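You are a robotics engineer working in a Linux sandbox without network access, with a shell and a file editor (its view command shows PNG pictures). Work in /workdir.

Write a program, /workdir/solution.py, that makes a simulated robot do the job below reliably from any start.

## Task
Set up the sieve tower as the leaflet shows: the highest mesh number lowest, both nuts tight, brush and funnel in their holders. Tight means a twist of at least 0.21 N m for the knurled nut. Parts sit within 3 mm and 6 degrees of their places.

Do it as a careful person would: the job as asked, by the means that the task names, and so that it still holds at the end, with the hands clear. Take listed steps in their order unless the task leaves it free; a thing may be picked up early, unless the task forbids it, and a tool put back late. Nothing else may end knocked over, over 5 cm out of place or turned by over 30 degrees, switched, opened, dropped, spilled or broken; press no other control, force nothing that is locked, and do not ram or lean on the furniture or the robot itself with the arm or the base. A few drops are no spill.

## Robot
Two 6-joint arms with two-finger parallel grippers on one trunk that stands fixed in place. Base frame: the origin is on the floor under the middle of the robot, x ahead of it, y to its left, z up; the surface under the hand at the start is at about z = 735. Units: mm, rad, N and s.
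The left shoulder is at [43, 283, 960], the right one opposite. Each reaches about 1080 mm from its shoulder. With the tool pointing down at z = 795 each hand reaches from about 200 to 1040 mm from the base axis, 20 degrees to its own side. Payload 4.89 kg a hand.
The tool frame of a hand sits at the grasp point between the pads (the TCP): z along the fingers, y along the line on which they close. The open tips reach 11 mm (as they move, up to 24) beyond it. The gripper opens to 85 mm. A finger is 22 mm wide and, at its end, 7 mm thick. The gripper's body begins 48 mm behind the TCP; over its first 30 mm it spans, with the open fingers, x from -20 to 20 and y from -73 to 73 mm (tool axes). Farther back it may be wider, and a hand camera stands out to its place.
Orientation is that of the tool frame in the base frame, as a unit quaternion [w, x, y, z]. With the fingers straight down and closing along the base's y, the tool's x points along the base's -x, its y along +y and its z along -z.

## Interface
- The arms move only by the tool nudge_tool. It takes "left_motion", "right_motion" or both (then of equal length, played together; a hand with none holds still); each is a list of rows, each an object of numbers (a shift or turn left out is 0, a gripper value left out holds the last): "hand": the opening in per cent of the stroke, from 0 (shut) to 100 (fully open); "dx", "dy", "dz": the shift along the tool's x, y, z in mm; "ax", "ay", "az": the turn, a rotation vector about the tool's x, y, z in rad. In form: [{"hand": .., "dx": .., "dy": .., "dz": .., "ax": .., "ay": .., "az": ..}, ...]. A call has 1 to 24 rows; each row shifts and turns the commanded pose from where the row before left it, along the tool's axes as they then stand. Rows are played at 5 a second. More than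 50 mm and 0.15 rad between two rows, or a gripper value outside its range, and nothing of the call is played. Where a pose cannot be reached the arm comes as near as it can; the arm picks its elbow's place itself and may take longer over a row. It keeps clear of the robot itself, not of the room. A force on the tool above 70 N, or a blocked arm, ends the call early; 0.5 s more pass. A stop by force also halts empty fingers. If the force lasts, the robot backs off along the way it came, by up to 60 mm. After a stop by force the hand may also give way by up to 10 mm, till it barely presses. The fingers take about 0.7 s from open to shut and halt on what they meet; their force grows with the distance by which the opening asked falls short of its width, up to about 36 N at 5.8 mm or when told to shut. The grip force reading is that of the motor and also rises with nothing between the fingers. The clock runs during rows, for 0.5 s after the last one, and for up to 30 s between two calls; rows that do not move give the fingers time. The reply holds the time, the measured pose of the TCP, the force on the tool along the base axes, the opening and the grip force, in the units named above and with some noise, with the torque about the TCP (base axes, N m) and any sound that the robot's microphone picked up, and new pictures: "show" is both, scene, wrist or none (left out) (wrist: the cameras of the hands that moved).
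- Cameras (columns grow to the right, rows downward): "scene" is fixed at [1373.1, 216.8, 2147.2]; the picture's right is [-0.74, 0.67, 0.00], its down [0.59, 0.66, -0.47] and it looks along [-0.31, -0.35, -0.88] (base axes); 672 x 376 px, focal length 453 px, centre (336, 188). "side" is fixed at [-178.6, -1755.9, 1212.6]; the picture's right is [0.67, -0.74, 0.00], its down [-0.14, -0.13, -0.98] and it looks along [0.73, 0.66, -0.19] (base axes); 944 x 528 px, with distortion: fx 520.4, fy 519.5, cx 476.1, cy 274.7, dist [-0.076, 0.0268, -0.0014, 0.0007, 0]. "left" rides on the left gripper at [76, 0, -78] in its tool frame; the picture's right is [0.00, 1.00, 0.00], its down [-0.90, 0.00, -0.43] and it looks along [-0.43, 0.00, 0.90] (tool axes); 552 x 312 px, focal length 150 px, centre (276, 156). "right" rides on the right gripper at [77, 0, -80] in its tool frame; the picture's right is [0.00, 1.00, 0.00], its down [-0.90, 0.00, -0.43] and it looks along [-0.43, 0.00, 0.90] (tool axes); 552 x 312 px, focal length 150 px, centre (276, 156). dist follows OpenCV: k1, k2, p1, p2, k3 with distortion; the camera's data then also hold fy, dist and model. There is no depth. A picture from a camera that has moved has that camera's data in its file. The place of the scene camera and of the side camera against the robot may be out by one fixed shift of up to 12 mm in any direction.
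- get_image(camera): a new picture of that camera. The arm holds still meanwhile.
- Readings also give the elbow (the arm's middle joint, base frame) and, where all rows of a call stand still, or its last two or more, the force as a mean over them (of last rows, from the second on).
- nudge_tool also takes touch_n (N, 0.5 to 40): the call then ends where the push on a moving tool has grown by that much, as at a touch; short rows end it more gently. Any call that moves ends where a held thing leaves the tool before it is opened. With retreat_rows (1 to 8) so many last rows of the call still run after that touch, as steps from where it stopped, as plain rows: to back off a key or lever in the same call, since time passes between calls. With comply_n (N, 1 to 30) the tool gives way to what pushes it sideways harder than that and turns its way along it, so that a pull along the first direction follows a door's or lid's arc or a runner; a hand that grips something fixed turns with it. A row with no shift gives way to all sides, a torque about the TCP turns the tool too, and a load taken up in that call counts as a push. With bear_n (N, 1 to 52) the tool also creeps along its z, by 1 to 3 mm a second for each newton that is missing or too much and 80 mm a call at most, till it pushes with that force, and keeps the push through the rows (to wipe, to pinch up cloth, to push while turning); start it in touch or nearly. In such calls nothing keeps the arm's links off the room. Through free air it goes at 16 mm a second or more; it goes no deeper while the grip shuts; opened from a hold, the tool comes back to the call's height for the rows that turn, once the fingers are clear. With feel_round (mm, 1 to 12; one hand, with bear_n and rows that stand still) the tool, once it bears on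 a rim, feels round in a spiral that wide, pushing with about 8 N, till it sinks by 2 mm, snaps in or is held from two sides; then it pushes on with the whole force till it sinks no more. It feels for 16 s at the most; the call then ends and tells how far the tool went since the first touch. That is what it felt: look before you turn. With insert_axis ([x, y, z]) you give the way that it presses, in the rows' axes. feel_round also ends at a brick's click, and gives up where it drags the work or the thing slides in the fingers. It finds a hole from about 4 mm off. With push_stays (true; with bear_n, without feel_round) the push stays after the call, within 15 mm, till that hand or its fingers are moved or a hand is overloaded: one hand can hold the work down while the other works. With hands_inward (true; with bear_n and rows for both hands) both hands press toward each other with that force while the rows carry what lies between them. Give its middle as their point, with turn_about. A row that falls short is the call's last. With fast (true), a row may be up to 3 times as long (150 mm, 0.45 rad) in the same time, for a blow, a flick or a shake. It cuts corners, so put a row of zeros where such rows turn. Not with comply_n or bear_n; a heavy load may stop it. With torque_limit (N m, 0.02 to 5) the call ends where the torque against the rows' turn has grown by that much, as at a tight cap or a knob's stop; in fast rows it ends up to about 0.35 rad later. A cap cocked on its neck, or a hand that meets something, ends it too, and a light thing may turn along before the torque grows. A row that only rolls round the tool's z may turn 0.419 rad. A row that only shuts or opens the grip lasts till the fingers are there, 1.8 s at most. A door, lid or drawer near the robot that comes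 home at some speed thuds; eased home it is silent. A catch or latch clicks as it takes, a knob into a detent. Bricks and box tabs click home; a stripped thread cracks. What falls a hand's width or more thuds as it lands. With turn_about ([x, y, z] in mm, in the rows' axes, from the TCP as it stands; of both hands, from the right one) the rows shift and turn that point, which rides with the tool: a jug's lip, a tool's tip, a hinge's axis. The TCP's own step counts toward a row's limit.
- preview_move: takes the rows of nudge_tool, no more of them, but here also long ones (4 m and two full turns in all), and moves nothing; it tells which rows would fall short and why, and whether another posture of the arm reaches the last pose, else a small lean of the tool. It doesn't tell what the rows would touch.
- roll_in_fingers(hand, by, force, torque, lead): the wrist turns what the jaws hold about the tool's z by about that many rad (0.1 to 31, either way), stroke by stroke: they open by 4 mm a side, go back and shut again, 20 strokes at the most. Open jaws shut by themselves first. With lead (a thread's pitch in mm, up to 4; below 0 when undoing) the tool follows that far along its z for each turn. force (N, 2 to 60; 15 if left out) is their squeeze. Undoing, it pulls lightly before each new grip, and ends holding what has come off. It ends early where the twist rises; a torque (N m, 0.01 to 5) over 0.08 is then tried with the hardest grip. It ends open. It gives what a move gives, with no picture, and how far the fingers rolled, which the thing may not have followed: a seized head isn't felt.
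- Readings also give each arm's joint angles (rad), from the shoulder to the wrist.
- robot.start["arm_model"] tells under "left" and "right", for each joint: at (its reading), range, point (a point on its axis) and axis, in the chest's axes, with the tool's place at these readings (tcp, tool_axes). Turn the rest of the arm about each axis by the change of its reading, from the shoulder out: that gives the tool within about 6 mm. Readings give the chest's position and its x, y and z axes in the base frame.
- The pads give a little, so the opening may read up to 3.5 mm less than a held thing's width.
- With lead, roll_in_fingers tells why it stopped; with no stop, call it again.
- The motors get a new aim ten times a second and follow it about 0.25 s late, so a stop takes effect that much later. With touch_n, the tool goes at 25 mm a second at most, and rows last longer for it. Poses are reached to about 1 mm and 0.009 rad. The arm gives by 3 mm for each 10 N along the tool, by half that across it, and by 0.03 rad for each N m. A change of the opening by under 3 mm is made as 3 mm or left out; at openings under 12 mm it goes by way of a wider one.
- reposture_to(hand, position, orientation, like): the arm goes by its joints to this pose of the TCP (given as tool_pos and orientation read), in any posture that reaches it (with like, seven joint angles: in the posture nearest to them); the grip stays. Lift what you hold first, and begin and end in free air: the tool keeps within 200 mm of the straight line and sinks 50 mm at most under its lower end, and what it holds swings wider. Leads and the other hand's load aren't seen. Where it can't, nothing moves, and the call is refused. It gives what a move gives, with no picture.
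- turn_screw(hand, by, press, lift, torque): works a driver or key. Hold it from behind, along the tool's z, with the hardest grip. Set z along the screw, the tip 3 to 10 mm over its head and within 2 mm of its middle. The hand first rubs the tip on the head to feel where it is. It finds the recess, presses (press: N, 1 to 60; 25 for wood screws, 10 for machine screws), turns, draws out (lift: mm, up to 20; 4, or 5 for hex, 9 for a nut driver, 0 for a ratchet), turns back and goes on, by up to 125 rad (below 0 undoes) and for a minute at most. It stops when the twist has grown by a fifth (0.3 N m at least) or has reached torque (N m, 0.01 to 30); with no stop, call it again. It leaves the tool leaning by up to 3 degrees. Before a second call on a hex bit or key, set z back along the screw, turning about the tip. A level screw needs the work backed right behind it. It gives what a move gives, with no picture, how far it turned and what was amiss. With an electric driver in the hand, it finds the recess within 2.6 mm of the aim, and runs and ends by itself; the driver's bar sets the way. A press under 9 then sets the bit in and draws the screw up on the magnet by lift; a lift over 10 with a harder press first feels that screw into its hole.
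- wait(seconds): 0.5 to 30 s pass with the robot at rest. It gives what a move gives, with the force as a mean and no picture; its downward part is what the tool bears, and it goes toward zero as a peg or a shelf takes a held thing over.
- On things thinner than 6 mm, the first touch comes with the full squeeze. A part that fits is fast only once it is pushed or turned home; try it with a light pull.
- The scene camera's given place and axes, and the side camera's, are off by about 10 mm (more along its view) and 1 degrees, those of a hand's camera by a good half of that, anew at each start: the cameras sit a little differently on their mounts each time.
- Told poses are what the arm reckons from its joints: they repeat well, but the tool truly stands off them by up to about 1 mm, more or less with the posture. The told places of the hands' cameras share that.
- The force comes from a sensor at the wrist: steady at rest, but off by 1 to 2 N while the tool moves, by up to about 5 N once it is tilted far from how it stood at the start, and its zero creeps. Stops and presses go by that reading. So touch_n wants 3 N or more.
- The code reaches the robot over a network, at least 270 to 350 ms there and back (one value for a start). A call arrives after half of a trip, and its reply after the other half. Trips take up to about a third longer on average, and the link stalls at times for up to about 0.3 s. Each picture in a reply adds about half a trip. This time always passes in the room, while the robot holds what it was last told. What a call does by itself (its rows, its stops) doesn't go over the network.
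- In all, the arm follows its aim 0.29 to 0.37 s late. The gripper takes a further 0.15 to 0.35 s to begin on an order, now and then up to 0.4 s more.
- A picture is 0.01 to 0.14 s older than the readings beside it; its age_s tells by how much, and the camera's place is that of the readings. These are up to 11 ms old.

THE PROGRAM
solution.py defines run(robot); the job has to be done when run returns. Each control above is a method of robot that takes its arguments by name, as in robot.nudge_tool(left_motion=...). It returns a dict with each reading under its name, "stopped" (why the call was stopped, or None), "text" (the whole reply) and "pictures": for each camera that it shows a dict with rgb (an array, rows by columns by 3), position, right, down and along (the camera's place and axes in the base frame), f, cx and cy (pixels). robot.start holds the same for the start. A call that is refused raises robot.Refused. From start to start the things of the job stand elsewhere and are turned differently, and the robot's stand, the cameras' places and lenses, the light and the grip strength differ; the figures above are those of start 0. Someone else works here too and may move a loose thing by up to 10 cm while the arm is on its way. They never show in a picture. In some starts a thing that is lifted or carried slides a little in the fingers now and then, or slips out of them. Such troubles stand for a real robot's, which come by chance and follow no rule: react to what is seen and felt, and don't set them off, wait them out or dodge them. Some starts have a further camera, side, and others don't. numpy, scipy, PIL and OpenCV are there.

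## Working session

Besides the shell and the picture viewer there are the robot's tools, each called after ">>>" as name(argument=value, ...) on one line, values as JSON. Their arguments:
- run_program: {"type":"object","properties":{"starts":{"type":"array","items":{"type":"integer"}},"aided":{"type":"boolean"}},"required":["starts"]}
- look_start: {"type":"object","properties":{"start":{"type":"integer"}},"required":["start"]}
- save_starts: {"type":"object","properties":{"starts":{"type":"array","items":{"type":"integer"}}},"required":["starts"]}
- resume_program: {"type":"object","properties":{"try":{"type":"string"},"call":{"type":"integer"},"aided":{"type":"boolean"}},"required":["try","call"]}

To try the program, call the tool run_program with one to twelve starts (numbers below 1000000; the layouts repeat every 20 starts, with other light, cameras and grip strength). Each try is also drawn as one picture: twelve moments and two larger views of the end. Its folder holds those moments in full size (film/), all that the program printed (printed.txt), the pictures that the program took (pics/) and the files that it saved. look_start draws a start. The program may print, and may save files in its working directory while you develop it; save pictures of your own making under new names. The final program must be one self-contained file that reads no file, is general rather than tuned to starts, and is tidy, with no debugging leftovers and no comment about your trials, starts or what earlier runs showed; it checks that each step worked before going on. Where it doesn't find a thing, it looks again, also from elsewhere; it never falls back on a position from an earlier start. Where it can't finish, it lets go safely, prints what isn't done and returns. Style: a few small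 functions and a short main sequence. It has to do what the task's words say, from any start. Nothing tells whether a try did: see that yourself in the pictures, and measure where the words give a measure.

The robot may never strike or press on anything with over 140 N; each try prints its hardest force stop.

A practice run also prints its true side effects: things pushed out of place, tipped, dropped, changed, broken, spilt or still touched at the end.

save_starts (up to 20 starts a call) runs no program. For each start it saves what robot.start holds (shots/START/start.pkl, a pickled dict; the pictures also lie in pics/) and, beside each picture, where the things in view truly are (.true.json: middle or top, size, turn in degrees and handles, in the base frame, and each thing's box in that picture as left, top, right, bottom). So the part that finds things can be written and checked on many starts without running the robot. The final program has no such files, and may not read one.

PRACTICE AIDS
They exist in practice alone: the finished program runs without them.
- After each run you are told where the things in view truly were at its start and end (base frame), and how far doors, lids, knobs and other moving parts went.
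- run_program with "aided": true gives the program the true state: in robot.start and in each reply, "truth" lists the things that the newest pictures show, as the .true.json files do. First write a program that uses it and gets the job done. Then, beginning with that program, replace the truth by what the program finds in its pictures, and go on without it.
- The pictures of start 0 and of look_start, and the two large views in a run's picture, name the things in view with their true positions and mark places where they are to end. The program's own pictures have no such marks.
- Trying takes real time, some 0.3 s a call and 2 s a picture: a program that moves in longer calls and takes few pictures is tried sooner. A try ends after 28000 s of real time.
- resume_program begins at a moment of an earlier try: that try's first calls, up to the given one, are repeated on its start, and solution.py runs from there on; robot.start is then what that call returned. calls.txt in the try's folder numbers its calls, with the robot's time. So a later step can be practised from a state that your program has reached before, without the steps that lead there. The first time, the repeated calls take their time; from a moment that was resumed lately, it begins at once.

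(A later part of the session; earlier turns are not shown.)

```bash
mkdir -p /workdir/dev; cd /workdir; cat > dev/lib0.py <<'EOF'
import numpy as np, math, pickle
from scipy.spatial.transform import Rotation as Rot
DOWN = np.array([[-1.,0,0],[0,1,0],[0,0,-1]])
def Rz(a): return Rot.from_rotvec([0,0,a]).as_matrix()
def Ry(a): return Rot.from_rotvec([0,a,0]).as_matrix()
def Rx(a): return Rot.from_rotvec([a,0,0]).as_matrix()
def qmat(q): return Rot.from_quat([q[1],q[2],q[3],q[0]]).as_matrix()
class Arm:
    def __init__(s, robot, side):
        s.robot, s.side = robot, side
        s.r = robot.start
        s.sync()
    def meas(s): return np.array(s.r[s.side+'_tool_pos'],float), qmat(s.r[s.side+'_orientation'])
    def sync(s): s.p, s.R = s.meas()
    def rows(s, p, R, step=48, ang=0.14, n=None):
        rv = Rot.from_matrix(s.R.T@R).as_rotvec()
        n = n or max(1, math.ceil(max(np.linalg.norm(p-s.p)/step, np.linalg.norm(rv)/ang)))
        d=(p-s.p)/n; out=[]; Rc=s.R
        for i in range(n):
            dl=Rc.T@d
            out.append(dict(dx=dl[0],dy=dl[1],dz=dl[2],ax=rv[0]/n,ay=rv[1]/n,az=rv[2]/n))
            Rc=Rc@Rot.from_rotvec(rv/n).as_matrix()
        s.p,s.R=np.array(p,float),R
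        return [{k:float(v) for k,v in r.items()} for r in out]
    def play(s, rows, **kw):
        show=kw.pop('show',None)
        for i in range(0,len(rows),24):
            k=dict(kw)
            if show and i+24>=len(rows): k['show']=show
            s.r=s.robot.nudge_tool(**{s.side+'_motion':rows[i:i+24]},**k)
            if s.r['stopped']:
                print('STOP',s.r['stopped']); s.sync(); break
        return s.r
    def go(s,p,R=None,hand=None,step=48,**kw):
        rows=s.rows(np.array(p,float), s.R if R is None else R, step)
        if hand is not None: rows[0]['hand']=hand
        return s.play(rows,**kw)
    def pic(s):
        s.r=s.robot.get_image(camera=s.side); return s.r['pictures'][s.side]
    def err(s):
        p,R=s.meas(); return np.round(p-s.p,2), np.round(Rot.from_matrix(R@s.R.T).as_rotvec(),4)
EOF
cat dev/lib0.py > solution.py; cat >> solution.py <<'EOF'
def run(robot):
    L,R=Arm(robot,'left'),Arm(robot,'right')
    r=R.go([600,-350,1080],DOWN)
    print(r['text'])
    L.go([640,60,1100],DOWN); print(L.err()); r=robot.get_image(camera='left'); print(list(r.keys())); print(r['text'])
    for p,t,yaw in [([760,60,1060],-0.3,0),([800,60,1040],-0.5,0),([850,-20,1020],-0.5,0),([850,130,1020],-0.5,0),([830,130,950],-0.5,0),([830,60,1040],-0.5,0),([830,-20,1040],-0.5,0),([830,-20,950],-0.5,0),([830,-20,1040],-0.5,0)]:
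        r=L.go(p,Rz(yaw)@Ry(t)@DOWN,touch_n=8) if False else L.go(p,Rz(yaw)@Ry(t)@DOWN)
        print(L.err(), r['clock']); L.pic()
        if len(p) and p[2]==1020 and p[1]==130: break
EOF
```

```text
(no output)
```

>>> run_program(starts=[0], aided=true)

```text
start 0: the program ran to its end; ended at 13 s after 11 calls; force stops 0; side effects: none; picture: runs/003_start0/film.png
truly, at the start (base frame, mm): catch pan middle [591.0, 222.0, 759.0], turned -100.0 degrees; purple sieve middle [614.0, 416.0, 757.0], turned -74.0 degrees; blue sieve middle [812.0, 398.0, 757.0], turned 78.0 degrees; teal sieve middle [531.0, 309.0, 757.0], turned 26.0 degrees; green sieve middle [720.0, 423.0, 757.0], turned 54.0 degrees; yellow sieve middle [528.0, 408.0, 757.0], turned 78.0 degrees; orange sieve middle [715.0, 207.0, 757.0], turned -117.0 degrees; red sieve middle [579.0, 128.0, 757.0], turned 108.0 degrees; sieve lid middle [536.0, -101.0, 758.0], turned -88.0 degrees; clamp bar middle [660.0, -202.0, 752.0], turned -86.0 degrees; rubber buffer middle [583.0, -239.0, 753.0], turned 88.0 degrees; rubber buffer middle [535.0, -252.0, 753.0], turned -16.0 degrees; sieve brush middle [730.0, -257.0, 795.0], turned -90.0 degrees; powder funnel middle [803.0, -102.0, 780.0], turned -90.0 degrees; knurled nut middle [805.0, -259.0, 753.0], turned 167.0 degrees; knurled nut middle [600.0, -315.0, 753.0], turned 116.0 degrees
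truly, at the end (base frame, mm): catch pan middle [591.0, 222.0, 759.0], turned -100.0 degrees; purple sieve middle [614.0, 416.0, 757.0], turned -74.0 degrees; blue sieve middle [812.0, 398.0, 757.0], turned 78.0 degrees; teal sieve middle [531.0, 309.0, 757.0], turned 26.0 degrees; green sieve middle [720.0, 423.0, 757.0], turned 54.0 degrees; yellow sieve middle [528.0, 408.0, 757.0], turned 78.0 degrees; orange sieve middle [715.0, 207.0, 757.0], turned -117.0 degrees; red sieve middle [579.0, 128.0, 757.0], turned 108.0 degrees; sieve lid middle [536.0, -101.0, 758.0], turned -88.0 degrees; clamp bar middle [660.0, -202.0, 752.0], turned -86.0 degrees; rubber buffer middle [583.0, -239.0, 753.0], turned 88.0 degrees; rubber buffer middle [535.0, -252.0, 753.0], turned -16.0 degrees; sieve brush middle [730.0, -257.0, 795.0], turned -90.0 degrees; powder funnel middle [803.0, -102.0, 780.0], turned -90.0 degrees; knurled nut middle [805.0, -259.0, 753.0], turned 167.0 degrees; knurled nut middle [600.0, -315.0, 753.0], turned 116.0 degrees
clock: 1.9
left_tool_pos: [639.5, 213.7, 1052.1]
left_orientation: [0.0, 0.0, 1.0, 0.0]
left_ft_force: [0.2, -0.2, 0.1]
left_moment: [0.01, 0.02, -0.01]
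left_gripper_width: 85.2
left_finger_force: 0.0
left_joint angles: [0.122, 0.276, 0.0, 1.487, 1.763, 1.571, 0.122]
left_elbow: [173.9, 399.1, 1369.1]
right_tool_pos: [599.9, -350.0, 1079.8]
right_orientation: [0.0, 0.0, 1.0, 0.001]
right_ft_force: [0.2, 0.5, 0.4]
right_moment: [-0.07, 0.04, 0.0]
right_gripper_width: 85.2
right_finger_force: 0.0
right_joint angles: [-0.12, 0.096, 0.0, 1.632, 1.728, 1.569, -0.119]
right_elbow: [101.0, -418.0, 1382.9]
right joints allow a turn about the tool's z of: [3.142, -2.793]
chest position: [-0.1, -0.0, 960.1]
chest axes: [[1.0, -0.0001, 0.0], [0.0001, 1.0, 0.0], [0.0, 0.0, 1.0]]
(array([-0.7, -0.4,  0.5]), array([0.002, 0.   , 0.   ]))
['stopped', 'text', 'taken', 'truth', 'pictures']
taken
(array([-0.1,  0.3,  0.2]), array([ 0.0023,  0.0029, -0.0017])) 6.0
(array([ 0.3, -0.1,  0.5]), array([-0.0053,  0.0008, -0.0034])) 8.0
(array([-0.7, -1. ,  0.7]), array([-0.0019,  0.0028, -0.0005])) 10.1
(array([-0.3, -0.7,  0.8]), array([-0.0053, -0.0011, -0.0034])) 12.6
```

```bash
cd /workdir; ls -R runs/003_start0; cat runs/003_start0/calls.txt | cut -c1-200; cat > dev/mont.py <<'EOF'
import sys
from PIL import Image
out,cols,scale,rot=sys.argv[1],int(sys.argv[2]),float(sys.argv[3]),int(sys.argv[4])
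ims=[Image.open(f).convert('RGB') for f in sys.argv[5:]]
ims=[i.rotate(rot,expand=True).resize((int((i.height if rot%180 else i.width)*scale),int((i.width if rot%180 else i.height)*scale)),Image.LANCZOS) for i in ims]
w=max(i.width for i in ims);h=max(i.height for i in ims)
W=Image.new('RGB',(w*cols,h*((len(ims)+cols-1)//cols)))
for k,i in enumerate(ims): W.paste(i,(w*(k%cols),h*(k//cols)))
W.save(out)
EOF
python3 dev/mont.py v/a.png 2 1.6 180 $(ls runs/003_start0/pics/*left.png | tail -4)
```

```text
runs/003_start0:
calls.txt
film
film.png
pics
printed.txt
solution.py

runs/003_start0/film:
00_0s.png
01_0s.png
02_6s.png
03_6s.png
04_6s.png
05_6s.png
06_13s.png
07_13s.png
08_13s.png
09_13s.png
10_13s.png
11_13s.png

runs/003_start0/pics:
000_left.json
000_left.png
000_right.json
000_right.png
000_scene.json
000_scene.png
000_side.json
000_side.png
003_left.json
003_left.png
006_left.json
006_left.png
008_left.json
008_left.png
010_left.json
010_left.png
013_left.json
013_left.png
1 1.9 s nudge_tool
2 3.8 s nudge_tool
3 4.1 s get_image
4 6.0 s nudge_tool
5 6.3 s get_image
6 8.0 s nudge_tool
7 8.3 s get_image
8 10.1 s nudge_tool
9 10.5 s get_image
10 12.6 s nudge_tool
11 12.9 s get_image
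```

View /workdir/v/a.png

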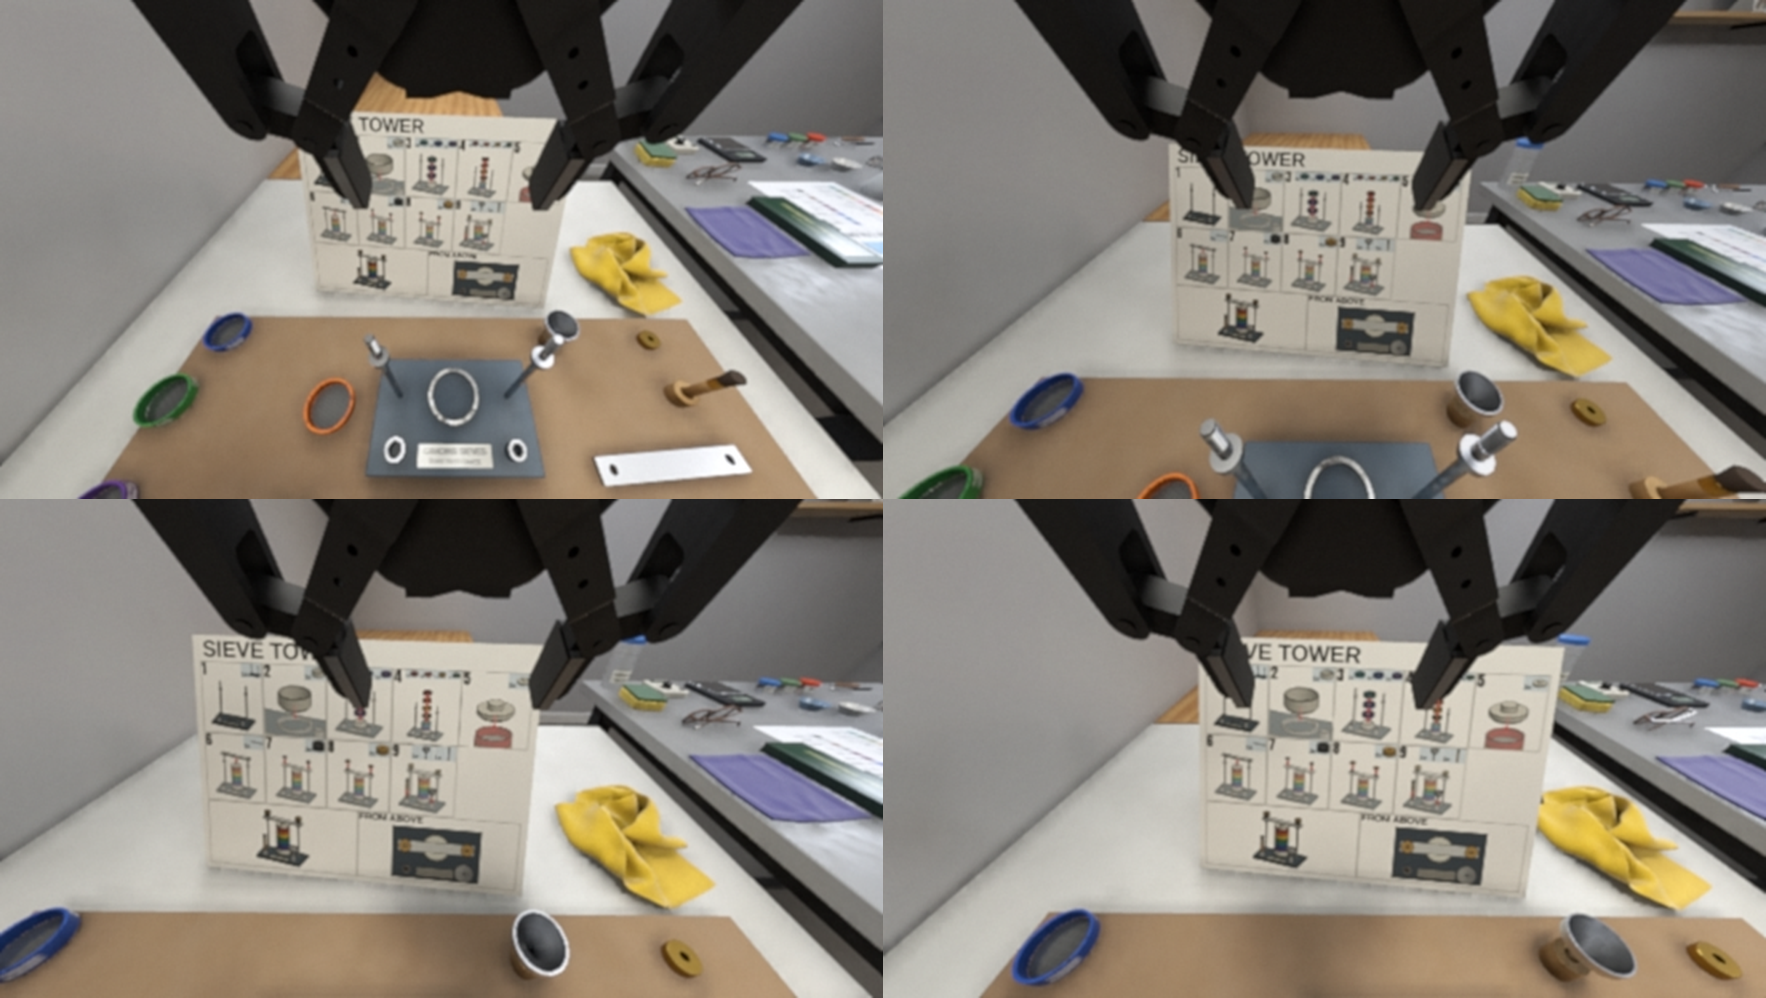

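```bash
cd /workdir; cat > dev/geo.py <<'EOF'
import numpy as np, json
from PIL import Image
def load(f):
    f=f.replace('.png','')
    d=json.load(open(f+'.json')); d={k:(np.array(v,float) if isinstance(v,list) else v) for k,v in d.items()}
    d['rgb']=np.array(Image.open(f+'.png').convert('RGB')); return d
def ray(c,u,v):
    d=c['along']+c['right']*(u-c['cx'])/c['f']+c['down']*(v-c['cy'])/c['f']; return d/np.linalg.norm(d)
def tri(obs):
    A=np.zeros((3,3));b=np.zeros(3)
    for c,u,v in obs:
        d=ray(c,u,v);M=np.eye(3)-np.outer(d,d);A+=M;b+=M@c['position']
    return np.linalg.solve(A,b)
def onz(c,u,v,z):
    d=ray(c,u,v); return c['position']+d*(z-c['position'][2])/d[2]
def proj(c,P):
    d=np.asarray(P,float)-c['position']; z=d@c['along']
    return np.stack([c['cx']+c['f']*(d@c['right'])/z,c['cy']+c['f']*(d@c['down'])/z],-1)
EOF
python3 -c "
import sys; sys.path.insert(0,'dev')
from geo import *
C=[load('runs/003_start0/pics/%03d_left'%i) for i in (6,8,10,13)]
def px(k,x,y):
    x-=883*(k%2); y-=499*(k//2); return C[k],552-x/1.6,312-y/1.6
print('TL',tri([px(1,1169,143),px(2,193,635)]))
print('TR',tri([px(0,556,119),px(3,1564,647)]))
print('BL',tri([px(0,317,292),px(1,1176,344),px(2,209,868),px(3,1202,870)]))
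print('BR',tri([px(0,545,305),px(1,1448,364),px(2,522,892),px(3,1524,893)]))
print('rodL top',tri([px(0,372,341),px(1,1211,427)]))
print('rodR top',tri([px(0,555,340),px(1,1507,430)]))
print('rodL col',tri([px(0,377,353),px(1,1223,449)]))
print('rodR col',tri([px(0,542,357),px(1,1478,455)]))
for n,x,y in [('rodL',400,396),('rodR',507,396),('ring',453,396),('c1',367,474),('c2',545,476),('c3',522,360),('c4',382,359)]: print(n,onz(*px(0,x,y),760))
"
```

```text
TL [1065.21172824  282.95092538  992.65456253]
TR [ 962.18668746  -72.83499453 1007.31181847]
BL [914.78367327 295.396988   726.76195019]
BR [ 884.07611198 -124.13212872  727.28955084]
rodL top [740.53072417 116.69338698 926.73464765]
rodR top [735.340654   -22.71143997 939.92535656]
rodL col [740.70438548 118.38291507 896.36081043]
rodR col [737.98498278 -27.984086   894.27731903]
rodL [734.22244107 114.117888   760.        ]
rodR [734.00648031 -22.66823383 760.        ]
ring [734.115451   46.3520723 760.       ]
c1 [661.41162303 141.09061474 760.        ]
c2 [659.58572507 -49.4222945  760.        ]
c3 [777.88976295 -51.86324294 760.        ]
c4 [779.56503076 144.69073293 760.        ]
```

```bash
cd /workdir; python3 -c "
import sys; sys.path.insert(0,'dev')
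from geo import *
from scipy.optimize import least_squares
C=[load('runs/003_start0/pics/%03d_left'%i) for i in (6,8,10,13)]
def px(k,x,y):
    x-=883*(k%2); y-=499*(k//2); return C[k],552-x/1.6,312-y/1.6
obs={(-1,1):[px(1,1169,143),px(2,193,635)],(1,1):[px(0,556,119),px(3,1564,647)],(-1,0):[px(0,317,292),px(1,1176,344),px(2,209,868),px(3,1202,870)],(1,0):[px(0,545,305),px(1,1448,364),px(2,522,892),px(3,1524,893)]}
def P(q,a,b):
    x,y,z,yaw,lean,w,h=q
    u=np.array([np.sin(yaw),-np.cos(yaw),0]);n=np.array([np.cos(yaw),np.sin(yaw),0]);v=n*np.sin(lean)+np.array([0,0,np.cos(lean)])
    return np.array([x,y,z])+u*a*w/2+v*b*h
f=lambda q:np.concatenate([proj(c,P(q,*k))-[u,v] for k,o in obs.items() for c,u,v in o]+[[(q[2]-742)*.3]])
r=least_squares(f,[890,80,740,0,.3,400,280]);print(r.x,np.abs(r.fun).max())
for k in obs: print(k,P(r.x,*k))
"
```

```text
[ 8.91429478e+02  8.58139609e+01  7.43227872e+02 -7.32377619e-02
  5.30076255e-01  3.97524984e+02  2.88360876e+02] 11.548134646935267
(-1, 1) [1051.37756572  273.37547559  992.01655764]
(1, 1) [1022.2897453  -123.08386825  992.01655764]
(-1, 0) [905.97338777 284.04363283 743.22787221]
(1, 0) [ 876.88556734 -112.41571101  743.22787221]
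```

```bash
cd /workdir; cat dev/lib0.py > solution.py; cat >> solution.py <<'EOF'
def run(robot):
    L,R=Arm(robot,'left'),Arm(robot,'right')
    L.go([550,450,1080],DOWN)
    R.go([665,-220,1080],DOWN)
    yaw=-0.073; u=np.array([np.sin(yaw),-np.cos(yaw),0]);n=np.array([np.cos(yaw),np.sin(yaw),0]);v=n*np.sin(.53)+np.array([0,0,np.cos(.53)])
    nn=-n*np.cos(.53)+np.array([0,0,np.sin(.53)])
    O=np.array([891,86,743.]); Rt=Rz(yaw)@Ry(-0.75)@DOWN
    R.go([930,-60,1080],Rt)
    for a,b in [(140,250),(70,250),(0,250),(-70,250),(-140,250),(-140,170),(-70,170),(0,170),(70,170),(70,110),(-80,110),(-80,250)]:
        r=R.go(O+u*a+v*b+nn*38,Rt,touch_n=8); print(R.err(),r['clock']); R.pic()
EOF
```

```text
(no output)
```

>>> run_program(starts=[0])

```text
start 0: the program ran to its end; ended at 60 s after 27 calls; force stops 0; side effects: none; picture: runs/004_start0/film.png
truly, at the start (base frame, mm): catch pan middle [591.0, 222.0, 759.0], turned -100.0 degrees; purple sieve middle [614.0, 416.0, 757.0], turned -74.0 degrees; blue sieve middle [812.0, 398.0, 757.0], turned 78.0 degrees; teal sieve middle [531.0, 309.0, 757.0], turned 26.0 degrees; green sieve middle [720.0, 423.0, 757.0], turned 54.0 degrees; yellow sieve middle [528.0, 408.0, 757.0], turned 78.0 degrees; orange sieve middle [715.0, 207.0, 757.0], turned -117.0 degrees; red sieve middle [579.0, 128.0, 757.0], turned 108.0 degrees; sieve lid middle [536.0, -101.0, 758.0], turned -88.0 degrees; clamp bar middle [660.0, -202.0, 752.0], turned -86.0 degrees; rubber buffer middle [583.0, -239.0, 753.0], turned 88.0 degrees; rubber buffer middle [535.0, -252.0, 753.0], turned -16.0 degrees; sieve brush middle [730.0, -257.0, 795.0], turned -90.0 degrees; powder funnel middle [803.0,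 -102.0, 780.0], turned -90.0 degrees; knurled nut middle [805.0, -259.0, 753.0], turned 167.0 degrees; knurled nut middle [600.0, -315.0, 753.0], turned 116.0 degrees
truly, at the end (base frame, mm): catch pan middle [591.0, 222.0, 759.0], turned -100.0 degrees; purple sieve middle [614.0, 416.0, 757.0], turned -74.0 degrees; blue sieve middle [812.0, 398.0, 757.0], turned 78.0 degrees; teal sieve middle [531.0, 309.0, 757.0], turned 26.0 degrees; green sieve middle [720.0, 423.0, 757.0], turned 54.0 degrees; yellow sieve middle [528.0, 408.0, 757.0], turned 78.0 degrees; orange sieve middle [715.0, 207.0, 757.0], turned -117.0 degrees; red sieve middle [579.0, 128.0, 757.0], turned 108.0 degrees; sieve lid middle [536.0, -101.0, 758.0], turned -88.0 degrees; clamp bar middle [660.0, -202.0, 752.0], turned -86.0 degrees; rubber buffer middle [583.0, -239.0, 753.0], turned 88.0 degrees; rubber buffer middle [535.0, -252.0, 753.0], turned -16.0 degrees; sieve brush middle [730.0, -257.0, 795.0], turned -90.0 degrees; powder funnel middle [803.0, -102.0, 780.0], turned -90.0 degrees; knurled nut middle [805.0, -259.0, 753.0], turned 167.0 degrees; knurled nut middle [600.0, -315.0, 753.0], turned 116.0 degrees
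(array([-0.54, -0.05, -0.21]), array([0.0008, 0.002 , 0.0002])) 11.6
(array([-0.24,  0.14, -0.71]), array([0.0008, 0.002 , 0.0002])) 16.0
(array([ -4.25, -33.77,  -0.81]), array([0.0008, 0.002 , 0.0002])) 19.2
(array([  -9.75, -101.69,   -0.71]), array([ 0.0018, -0.0025,  0.0027])) 21.0
(array([ -15.26, -169.4 ,   -0.61]), array([ 0.0054, -0.0045,  0.0042])) 22.8
(array([ -15.32, -169.05,   -1.09]), array([ 0.0054, -0.0045,  0.0042])) 27.6
(array([ -15.02, -169.24,   -1.59]), array([ 0.0054, -0.0045,  0.0042])) 31.9
(array([ -14.61, -169.02,   -1.59]), array([ 0.0054, -0.0045,  0.0042])) 36.4
(array([ -14.11, -168.91,   -1.99]), array([ 0.0054, -0.0045,  0.0042])) 40.8
(array([ -13.96, -169.52,   -2.02]), array([ 0.0054, -0.0045,  0.0042])) 44.8
(array([ -15.  , -169.22,   -1.72]), array([ 0.0054, -0.0045,  0.0042])) 52.4
(array([ -15.38, -169.56,   -1.31]), array([ 0.0054, -0.0045,  0.0042])) 59.6
```

```bash
cd /workdir; cat > dev/leaf.py <<'EOF'
import sys; sys.path.insert(0,'dev')
from geo import *
import cv2,glob
def rect(f,O,yaw,s=3):
    c=load(f); u=np.array([np.sin(yaw),-np.cos(yaw),0]);n=np.array([np.cos(yaw),np.sin(yaw),0]);v=n*np.sin(.53)+np.array([0,0,np.cos(.53)])
    a,b=np.meshgrid(np.arange(-220,220,1/s),np.arange(300,-10,-1/s))
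    uv=proj(c,O+a[...,None]*u+b[...,None]*v).astype(np.float32)
    return cv2.remap(c['rgb'],uv[...,0]-.5,uv[...,1]-.5,cv2.INTER_LANCZOS4)
if __name__=='__main__':
    fs=sorted(glob.glob('runs/004_start0/pics/*right.png'))[1:]
    for i,f in enumerate(fs): Image.fromarray(rect(f,np.array([891,86,743.]),-.073,4)).save(f'v/leaf{i}.png')
EOF
python3 dev/leaf.py; python3 dev/mont.py v/a.png 3 1.1 180 $(ls runs/004_start0/pics/*right.png | tail -12)
```

```text
(no output)
```

View /workdir/v/a.png

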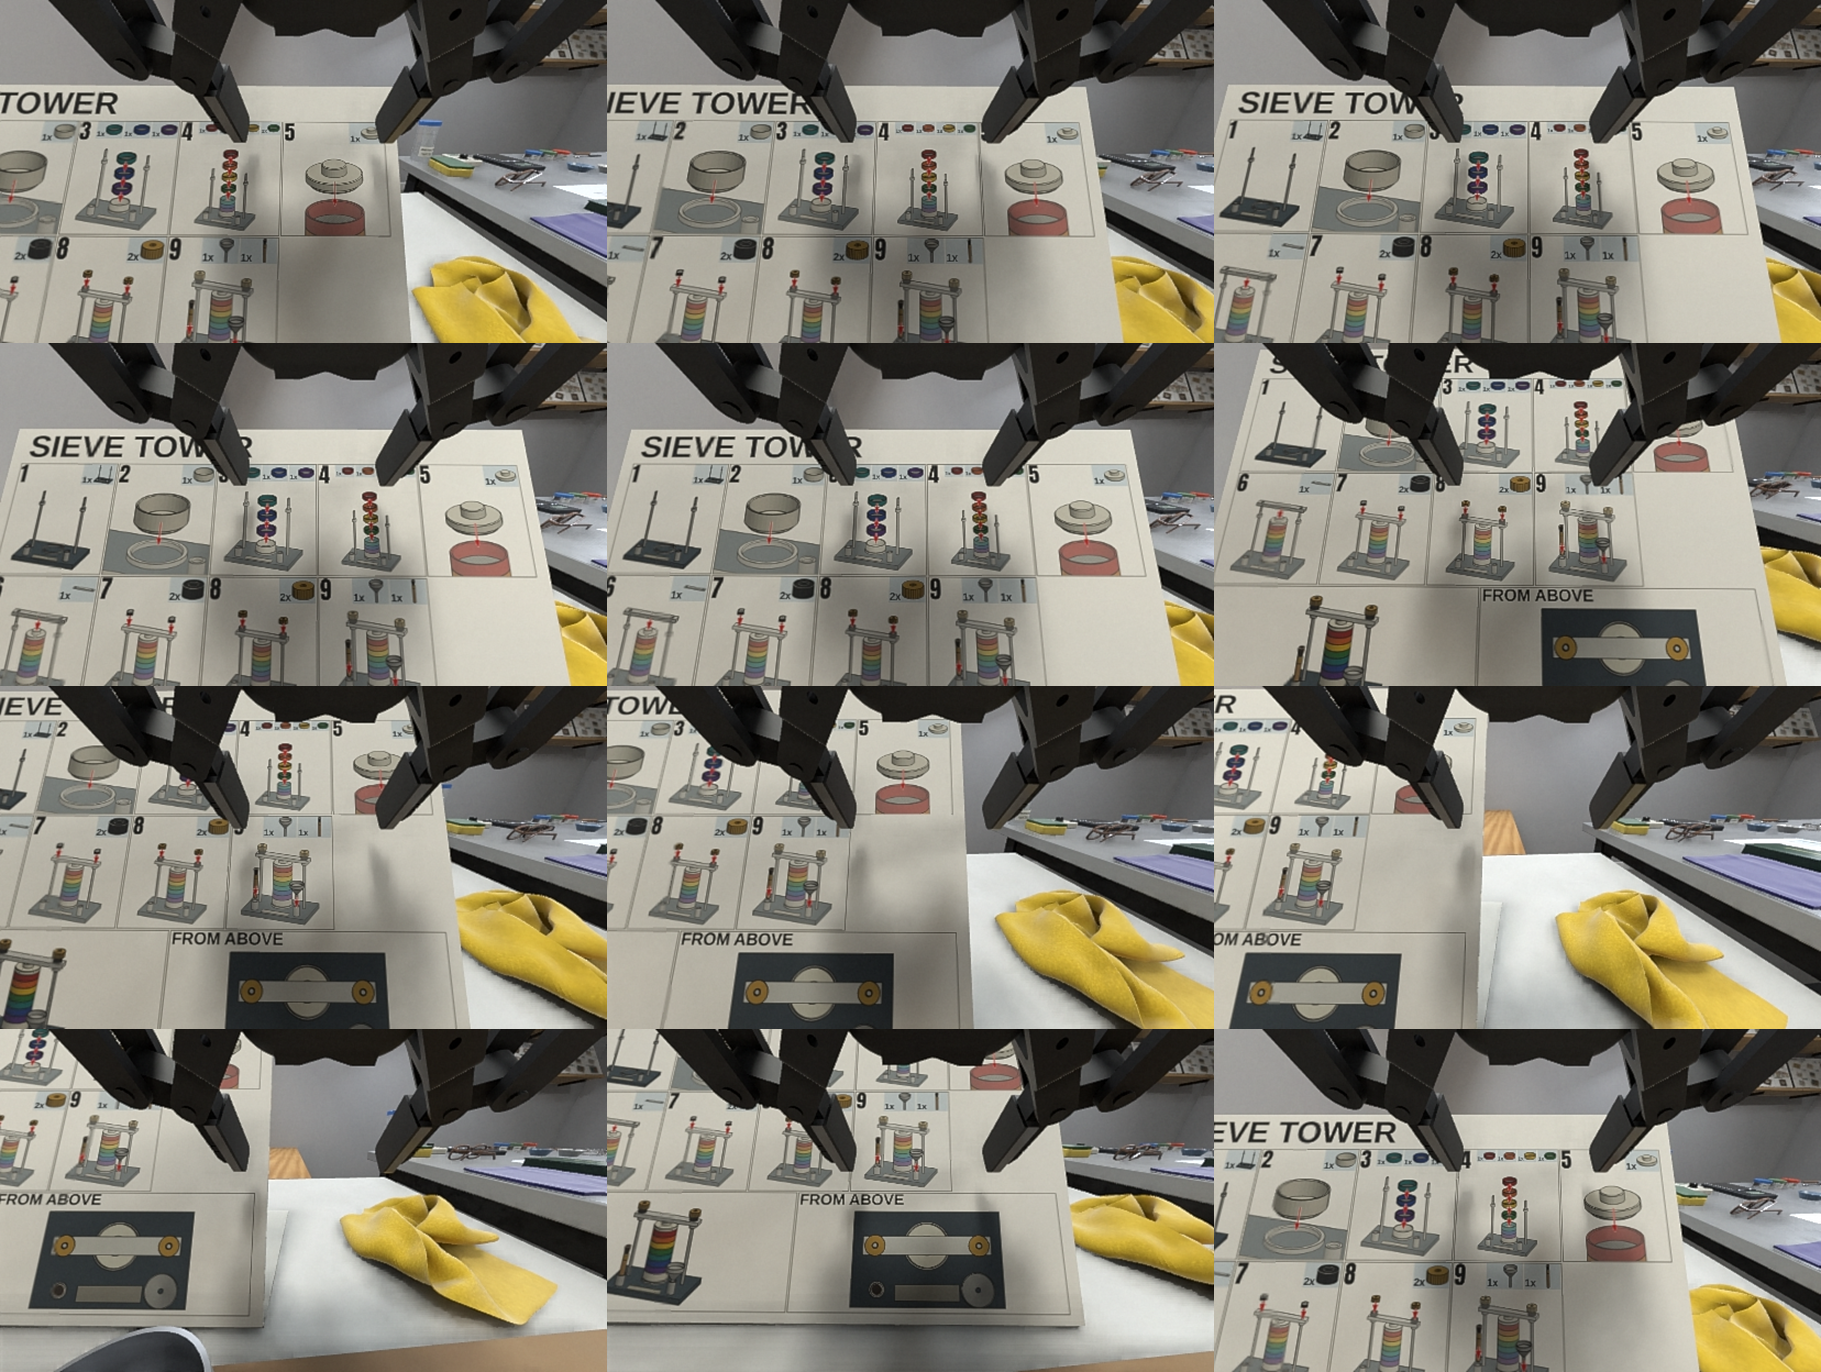

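```bash
cd /workdir; python3 -c "
from PIL import Image
import glob
fs=sorted(glob.glob('runs/004_start0/pics/*right.png'))[1:]
def cr(i,b,s): 
    im=Image.open(fs[i]).rotate(180).crop(b); return im.resize((im.width*s,im.height*s),Image.LANCZOS)
W=Image.new('RGB',(1700,1100))
W.paste(cr(6,(10,110,320,225),5),(0,0)); W.paste(cr(10,(0,145,400,265),4),(0,590)); W.save('v/a.png')
"
cat dev/lib0.py > solution.py; cat >> solution.py <<'EOF'
def run(robot):
    L,R=Arm(robot,'left'),Arm(robot,'right')
    L.go([550,450,1080],DOWN)
    R.go([665,-220,1080],DOWN)
    def look(A,T,d,pitch,yaw=0):
        Rt=Rz(yaw)@Ry(-(pitch-0.444))@DOWN
        al=Rt@np.array([-.43,0,.9028]); cam=np.array(T)-al*d
        p=cam-Rt@np.array([77,0,-80.]); 
        A.go([A.p[0],A.p[1],max(A.p[2],1000)]); A.go([p[0],p[1],max(p[2],1000)],Rt); A.go(p,Rt); print(A.err(),p); A.pic()
    look(R,[735,46,900],170,0.9)
    look(R,[735,46,900],190,0.4)
    look(R,[735,-24,920],130,1.1)
    look(R,[680,46,770],290,0.3)
    look(R,[536,-101,760],135,0.7)
    look(R,[583,-239,753],135,0.7)
    look(R,[600,-315,753],135,0.7)
    look(R,[730,-257,800],150,1.0)
    look(R,[803,-102,790],150,0.9)
    look(R,[660,-202,752],150,0.4)
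    look(R,[579,128,757],135,0.8,0.5)
    look(R,[591,222,757],135,0.7,0.6)
    R.go([R.p[0],R.p[1],1000])
EOF
```

```text
(no output)
```

View /workdir/v/a.png

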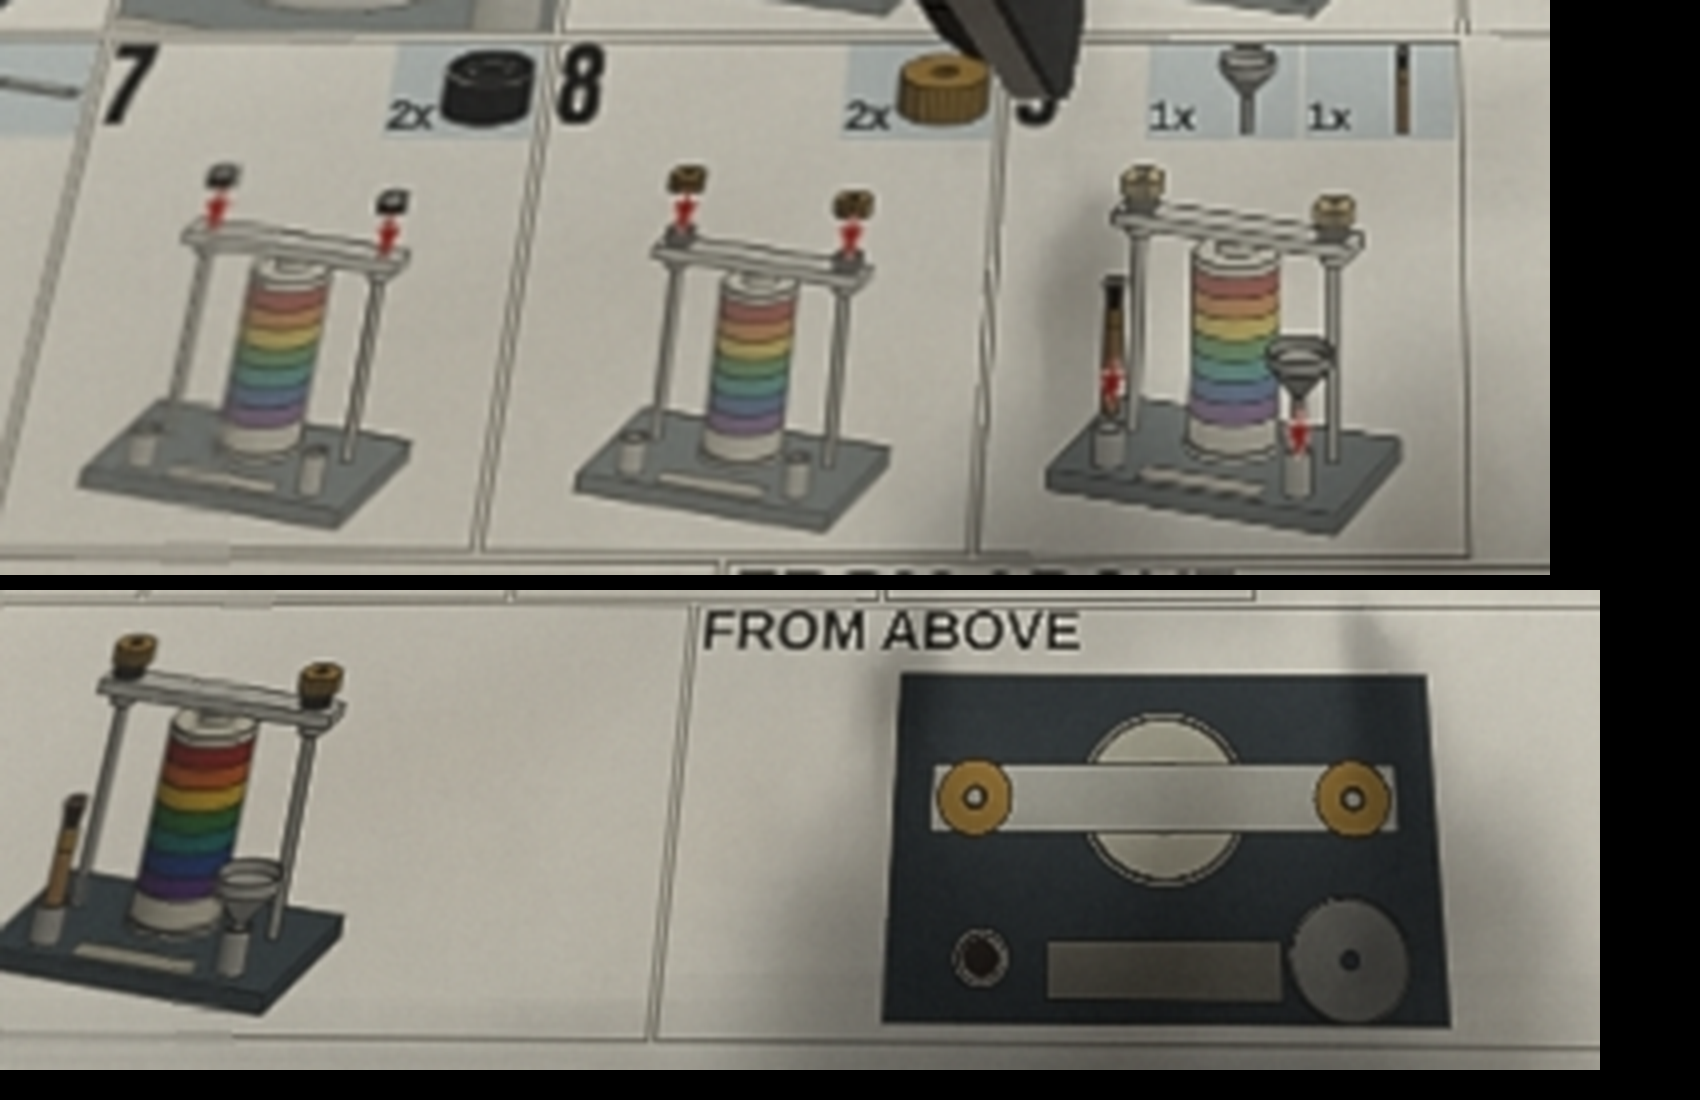

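>>> run_program(starts=[0])

```text
start 0: the program ran to its end; ended at 78 s after 51 calls; force stops 0; side effects: none; picture: runs/005_start0/film.png
truly, at the start (base frame, mm): catch pan middle [591.0, 222.0, 759.0], turned -100.0 degrees; purple sieve middle [614.0, 416.0, 757.0], turned -74.0 degrees; blue sieve middle [812.0, 398.0, 757.0], turned 78.0 degrees; teal sieve middle [531.0, 309.0, 757.0], turned 26.0 degrees; green sieve middle [720.0, 423.0, 757.0], turned 54.0 degrees; yellow sieve middle [528.0, 408.0, 757.0], turned 78.0 degrees; orange sieve middle [715.0, 207.0, 757.0], turned -117.0 degrees; red sieve middle [579.0, 128.0, 757.0], turned 108.0 degrees; sieve lid middle [536.0, -101.0, 758.0], turned -88.0 degrees; clamp bar middle [660.0, -202.0, 752.0], turned -86.0 degrees; rubber buffer middle [583.0, -239.0, 753.0], turned 88.0 degrees; rubber buffer middle [535.0, -252.0, 753.0], turned -16.0 degrees; sieve brush middle [730.0, -257.0, 795.0], turned -90.0 degrees; powder funnel middle [803.0, -102.0, 780.0], turned -90.0 degrees; knurled nut middle [805.0, -259.0, 753.0], turned 167.0 degrees; knurled nut middle [600.0, -315.0, 753.0], turned 116.0 degrees
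truly, at the end (base frame, mm): catch pan middle [591.0, 222.0, 759.0], turned -100.0 degrees; purple sieve middle [614.0, 416.0, 757.0], turned -74.0 degrees; blue sieve middle [812.0, 398.0, 757.0], turned 78.0 degrees; teal sieve middle [531.0, 309.0, 757.0], turned 26.0 degrees; green sieve middle [720.0, 423.0, 757.0], turned 54.0 degrees; yellow sieve middle [528.0, 408.0, 757.0], turned 78.0 degrees; orange sieve middle [715.0, 207.0, 757.0], turned -117.0 degrees; red sieve middle [579.0, 128.0, 757.0], turned 108.0 degrees; sieve lid middle [536.0, -101.0, 758.0], turned -88.0 degrees; clamp bar middle [660.0, -202.0, 752.0], turned -86.0 degrees; rubber buffer middle [583.0, -239.0, 753.0], turned 88.0 degrees; rubber buffer middle [535.0, -252.0, 753.0], turned -16.0 degrees; sieve brush middle [730.0, -257.0, 795.0], turned -90.0 degrees; powder funnel middle [803.0, -102.0, 780.0], turned -90.0 degrees; knurled nut middle [805.0, -259.0, 753.0], turned 167.0 degrees; knurled nut middle [600.0, -315.0, 753.0], turned 116.0 degrees
(array([ 0.05,  0.3 , -0.19]), array([-0.0005, -0.0019,  0.0019])) [706.14558492  46.         967.68570976]
(array([-0.13,  0.1 ,  0.35]), array([ 0.002, -0.   ,  0.002])) [734.33065748  46.         991.6501446 ]
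(array([ 0.07, -0.1 ,  0.12]), array([-0.0006, -0.0021,  0.0019])) [728.93020363 -24.         962.47865426]
(array([ 0.22, -0.2 ,  0.02]), array([0.    , 0.0022, 0.    ])) [658.88424008  46.         956.77531429]
(array([-0.63,  0.3 , -0.21]), array([-0.0022, -0.0026,  0.0017])) [ 543.7283785  -101.          805.31160502]
(array([-0.33,  0.  ,  0.09]), array([-0.0003, -0.0026,  0.002 ])) [ 590.7283785  -239.          798.31160502]
(array([-0.13,  0.6 , -0.01]), array([-0.0003, -0.0026,  0.002 ])) [ 607.7283785  -315.          798.31160502]
(array([ 0.03, -0.4 , -0.47]), array([ 0.    , -0.0009,  0.    ])) [ 711.36687883 -257.          853.66966737]
(array([-0.12,  0.2 , -0.06]), array([-0.0019, -0.0039, -0.0005])) [ 789.81799309 -102.          845.26175073]
(array([-0.23,  0.4 , -0.52]), array([ 0.002, -0.   , -0.   ])) [ 674.92559521 -202.          806.81653954]
(array([ 0.72,  0.28, -0.46]), array([ 0.0009,  0.0015, -0.0048])) [581.77856369 129.51793626 802.85678616]
(array([-0.18,  0.14,  0.49]), array([ 0.002 , -0.0035, -0.0025])) [597.37850602 226.36377075 802.31160502]
```

```bash
cd /workdir; python3 dev/mont.py v/a.png 3 1.15 180 $(ls runs/005_start0/pics/*right.png | tail -12);  ls runs/005_start0/pics/*right.png | tail -12
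```

```text
runs/005_start0/pics/007_right.png
runs/005_start0/pics/012_right.png
runs/005_start0/pics/017_right.png
runs/005_start0/pics/022_right.png
runs/005_start0/pics/027_right.png
runs/005_start0/pics/032_right.png
runs/005_start0/pics/037_right.png
runs/005_start0/pics/042_right.png
runs/005_start0/pics/047_right.png
runs/005_start0/pics/052_right.png
runs/005_start0/pics/057_right.png
runs/005_start0/pics/062_right.png
```

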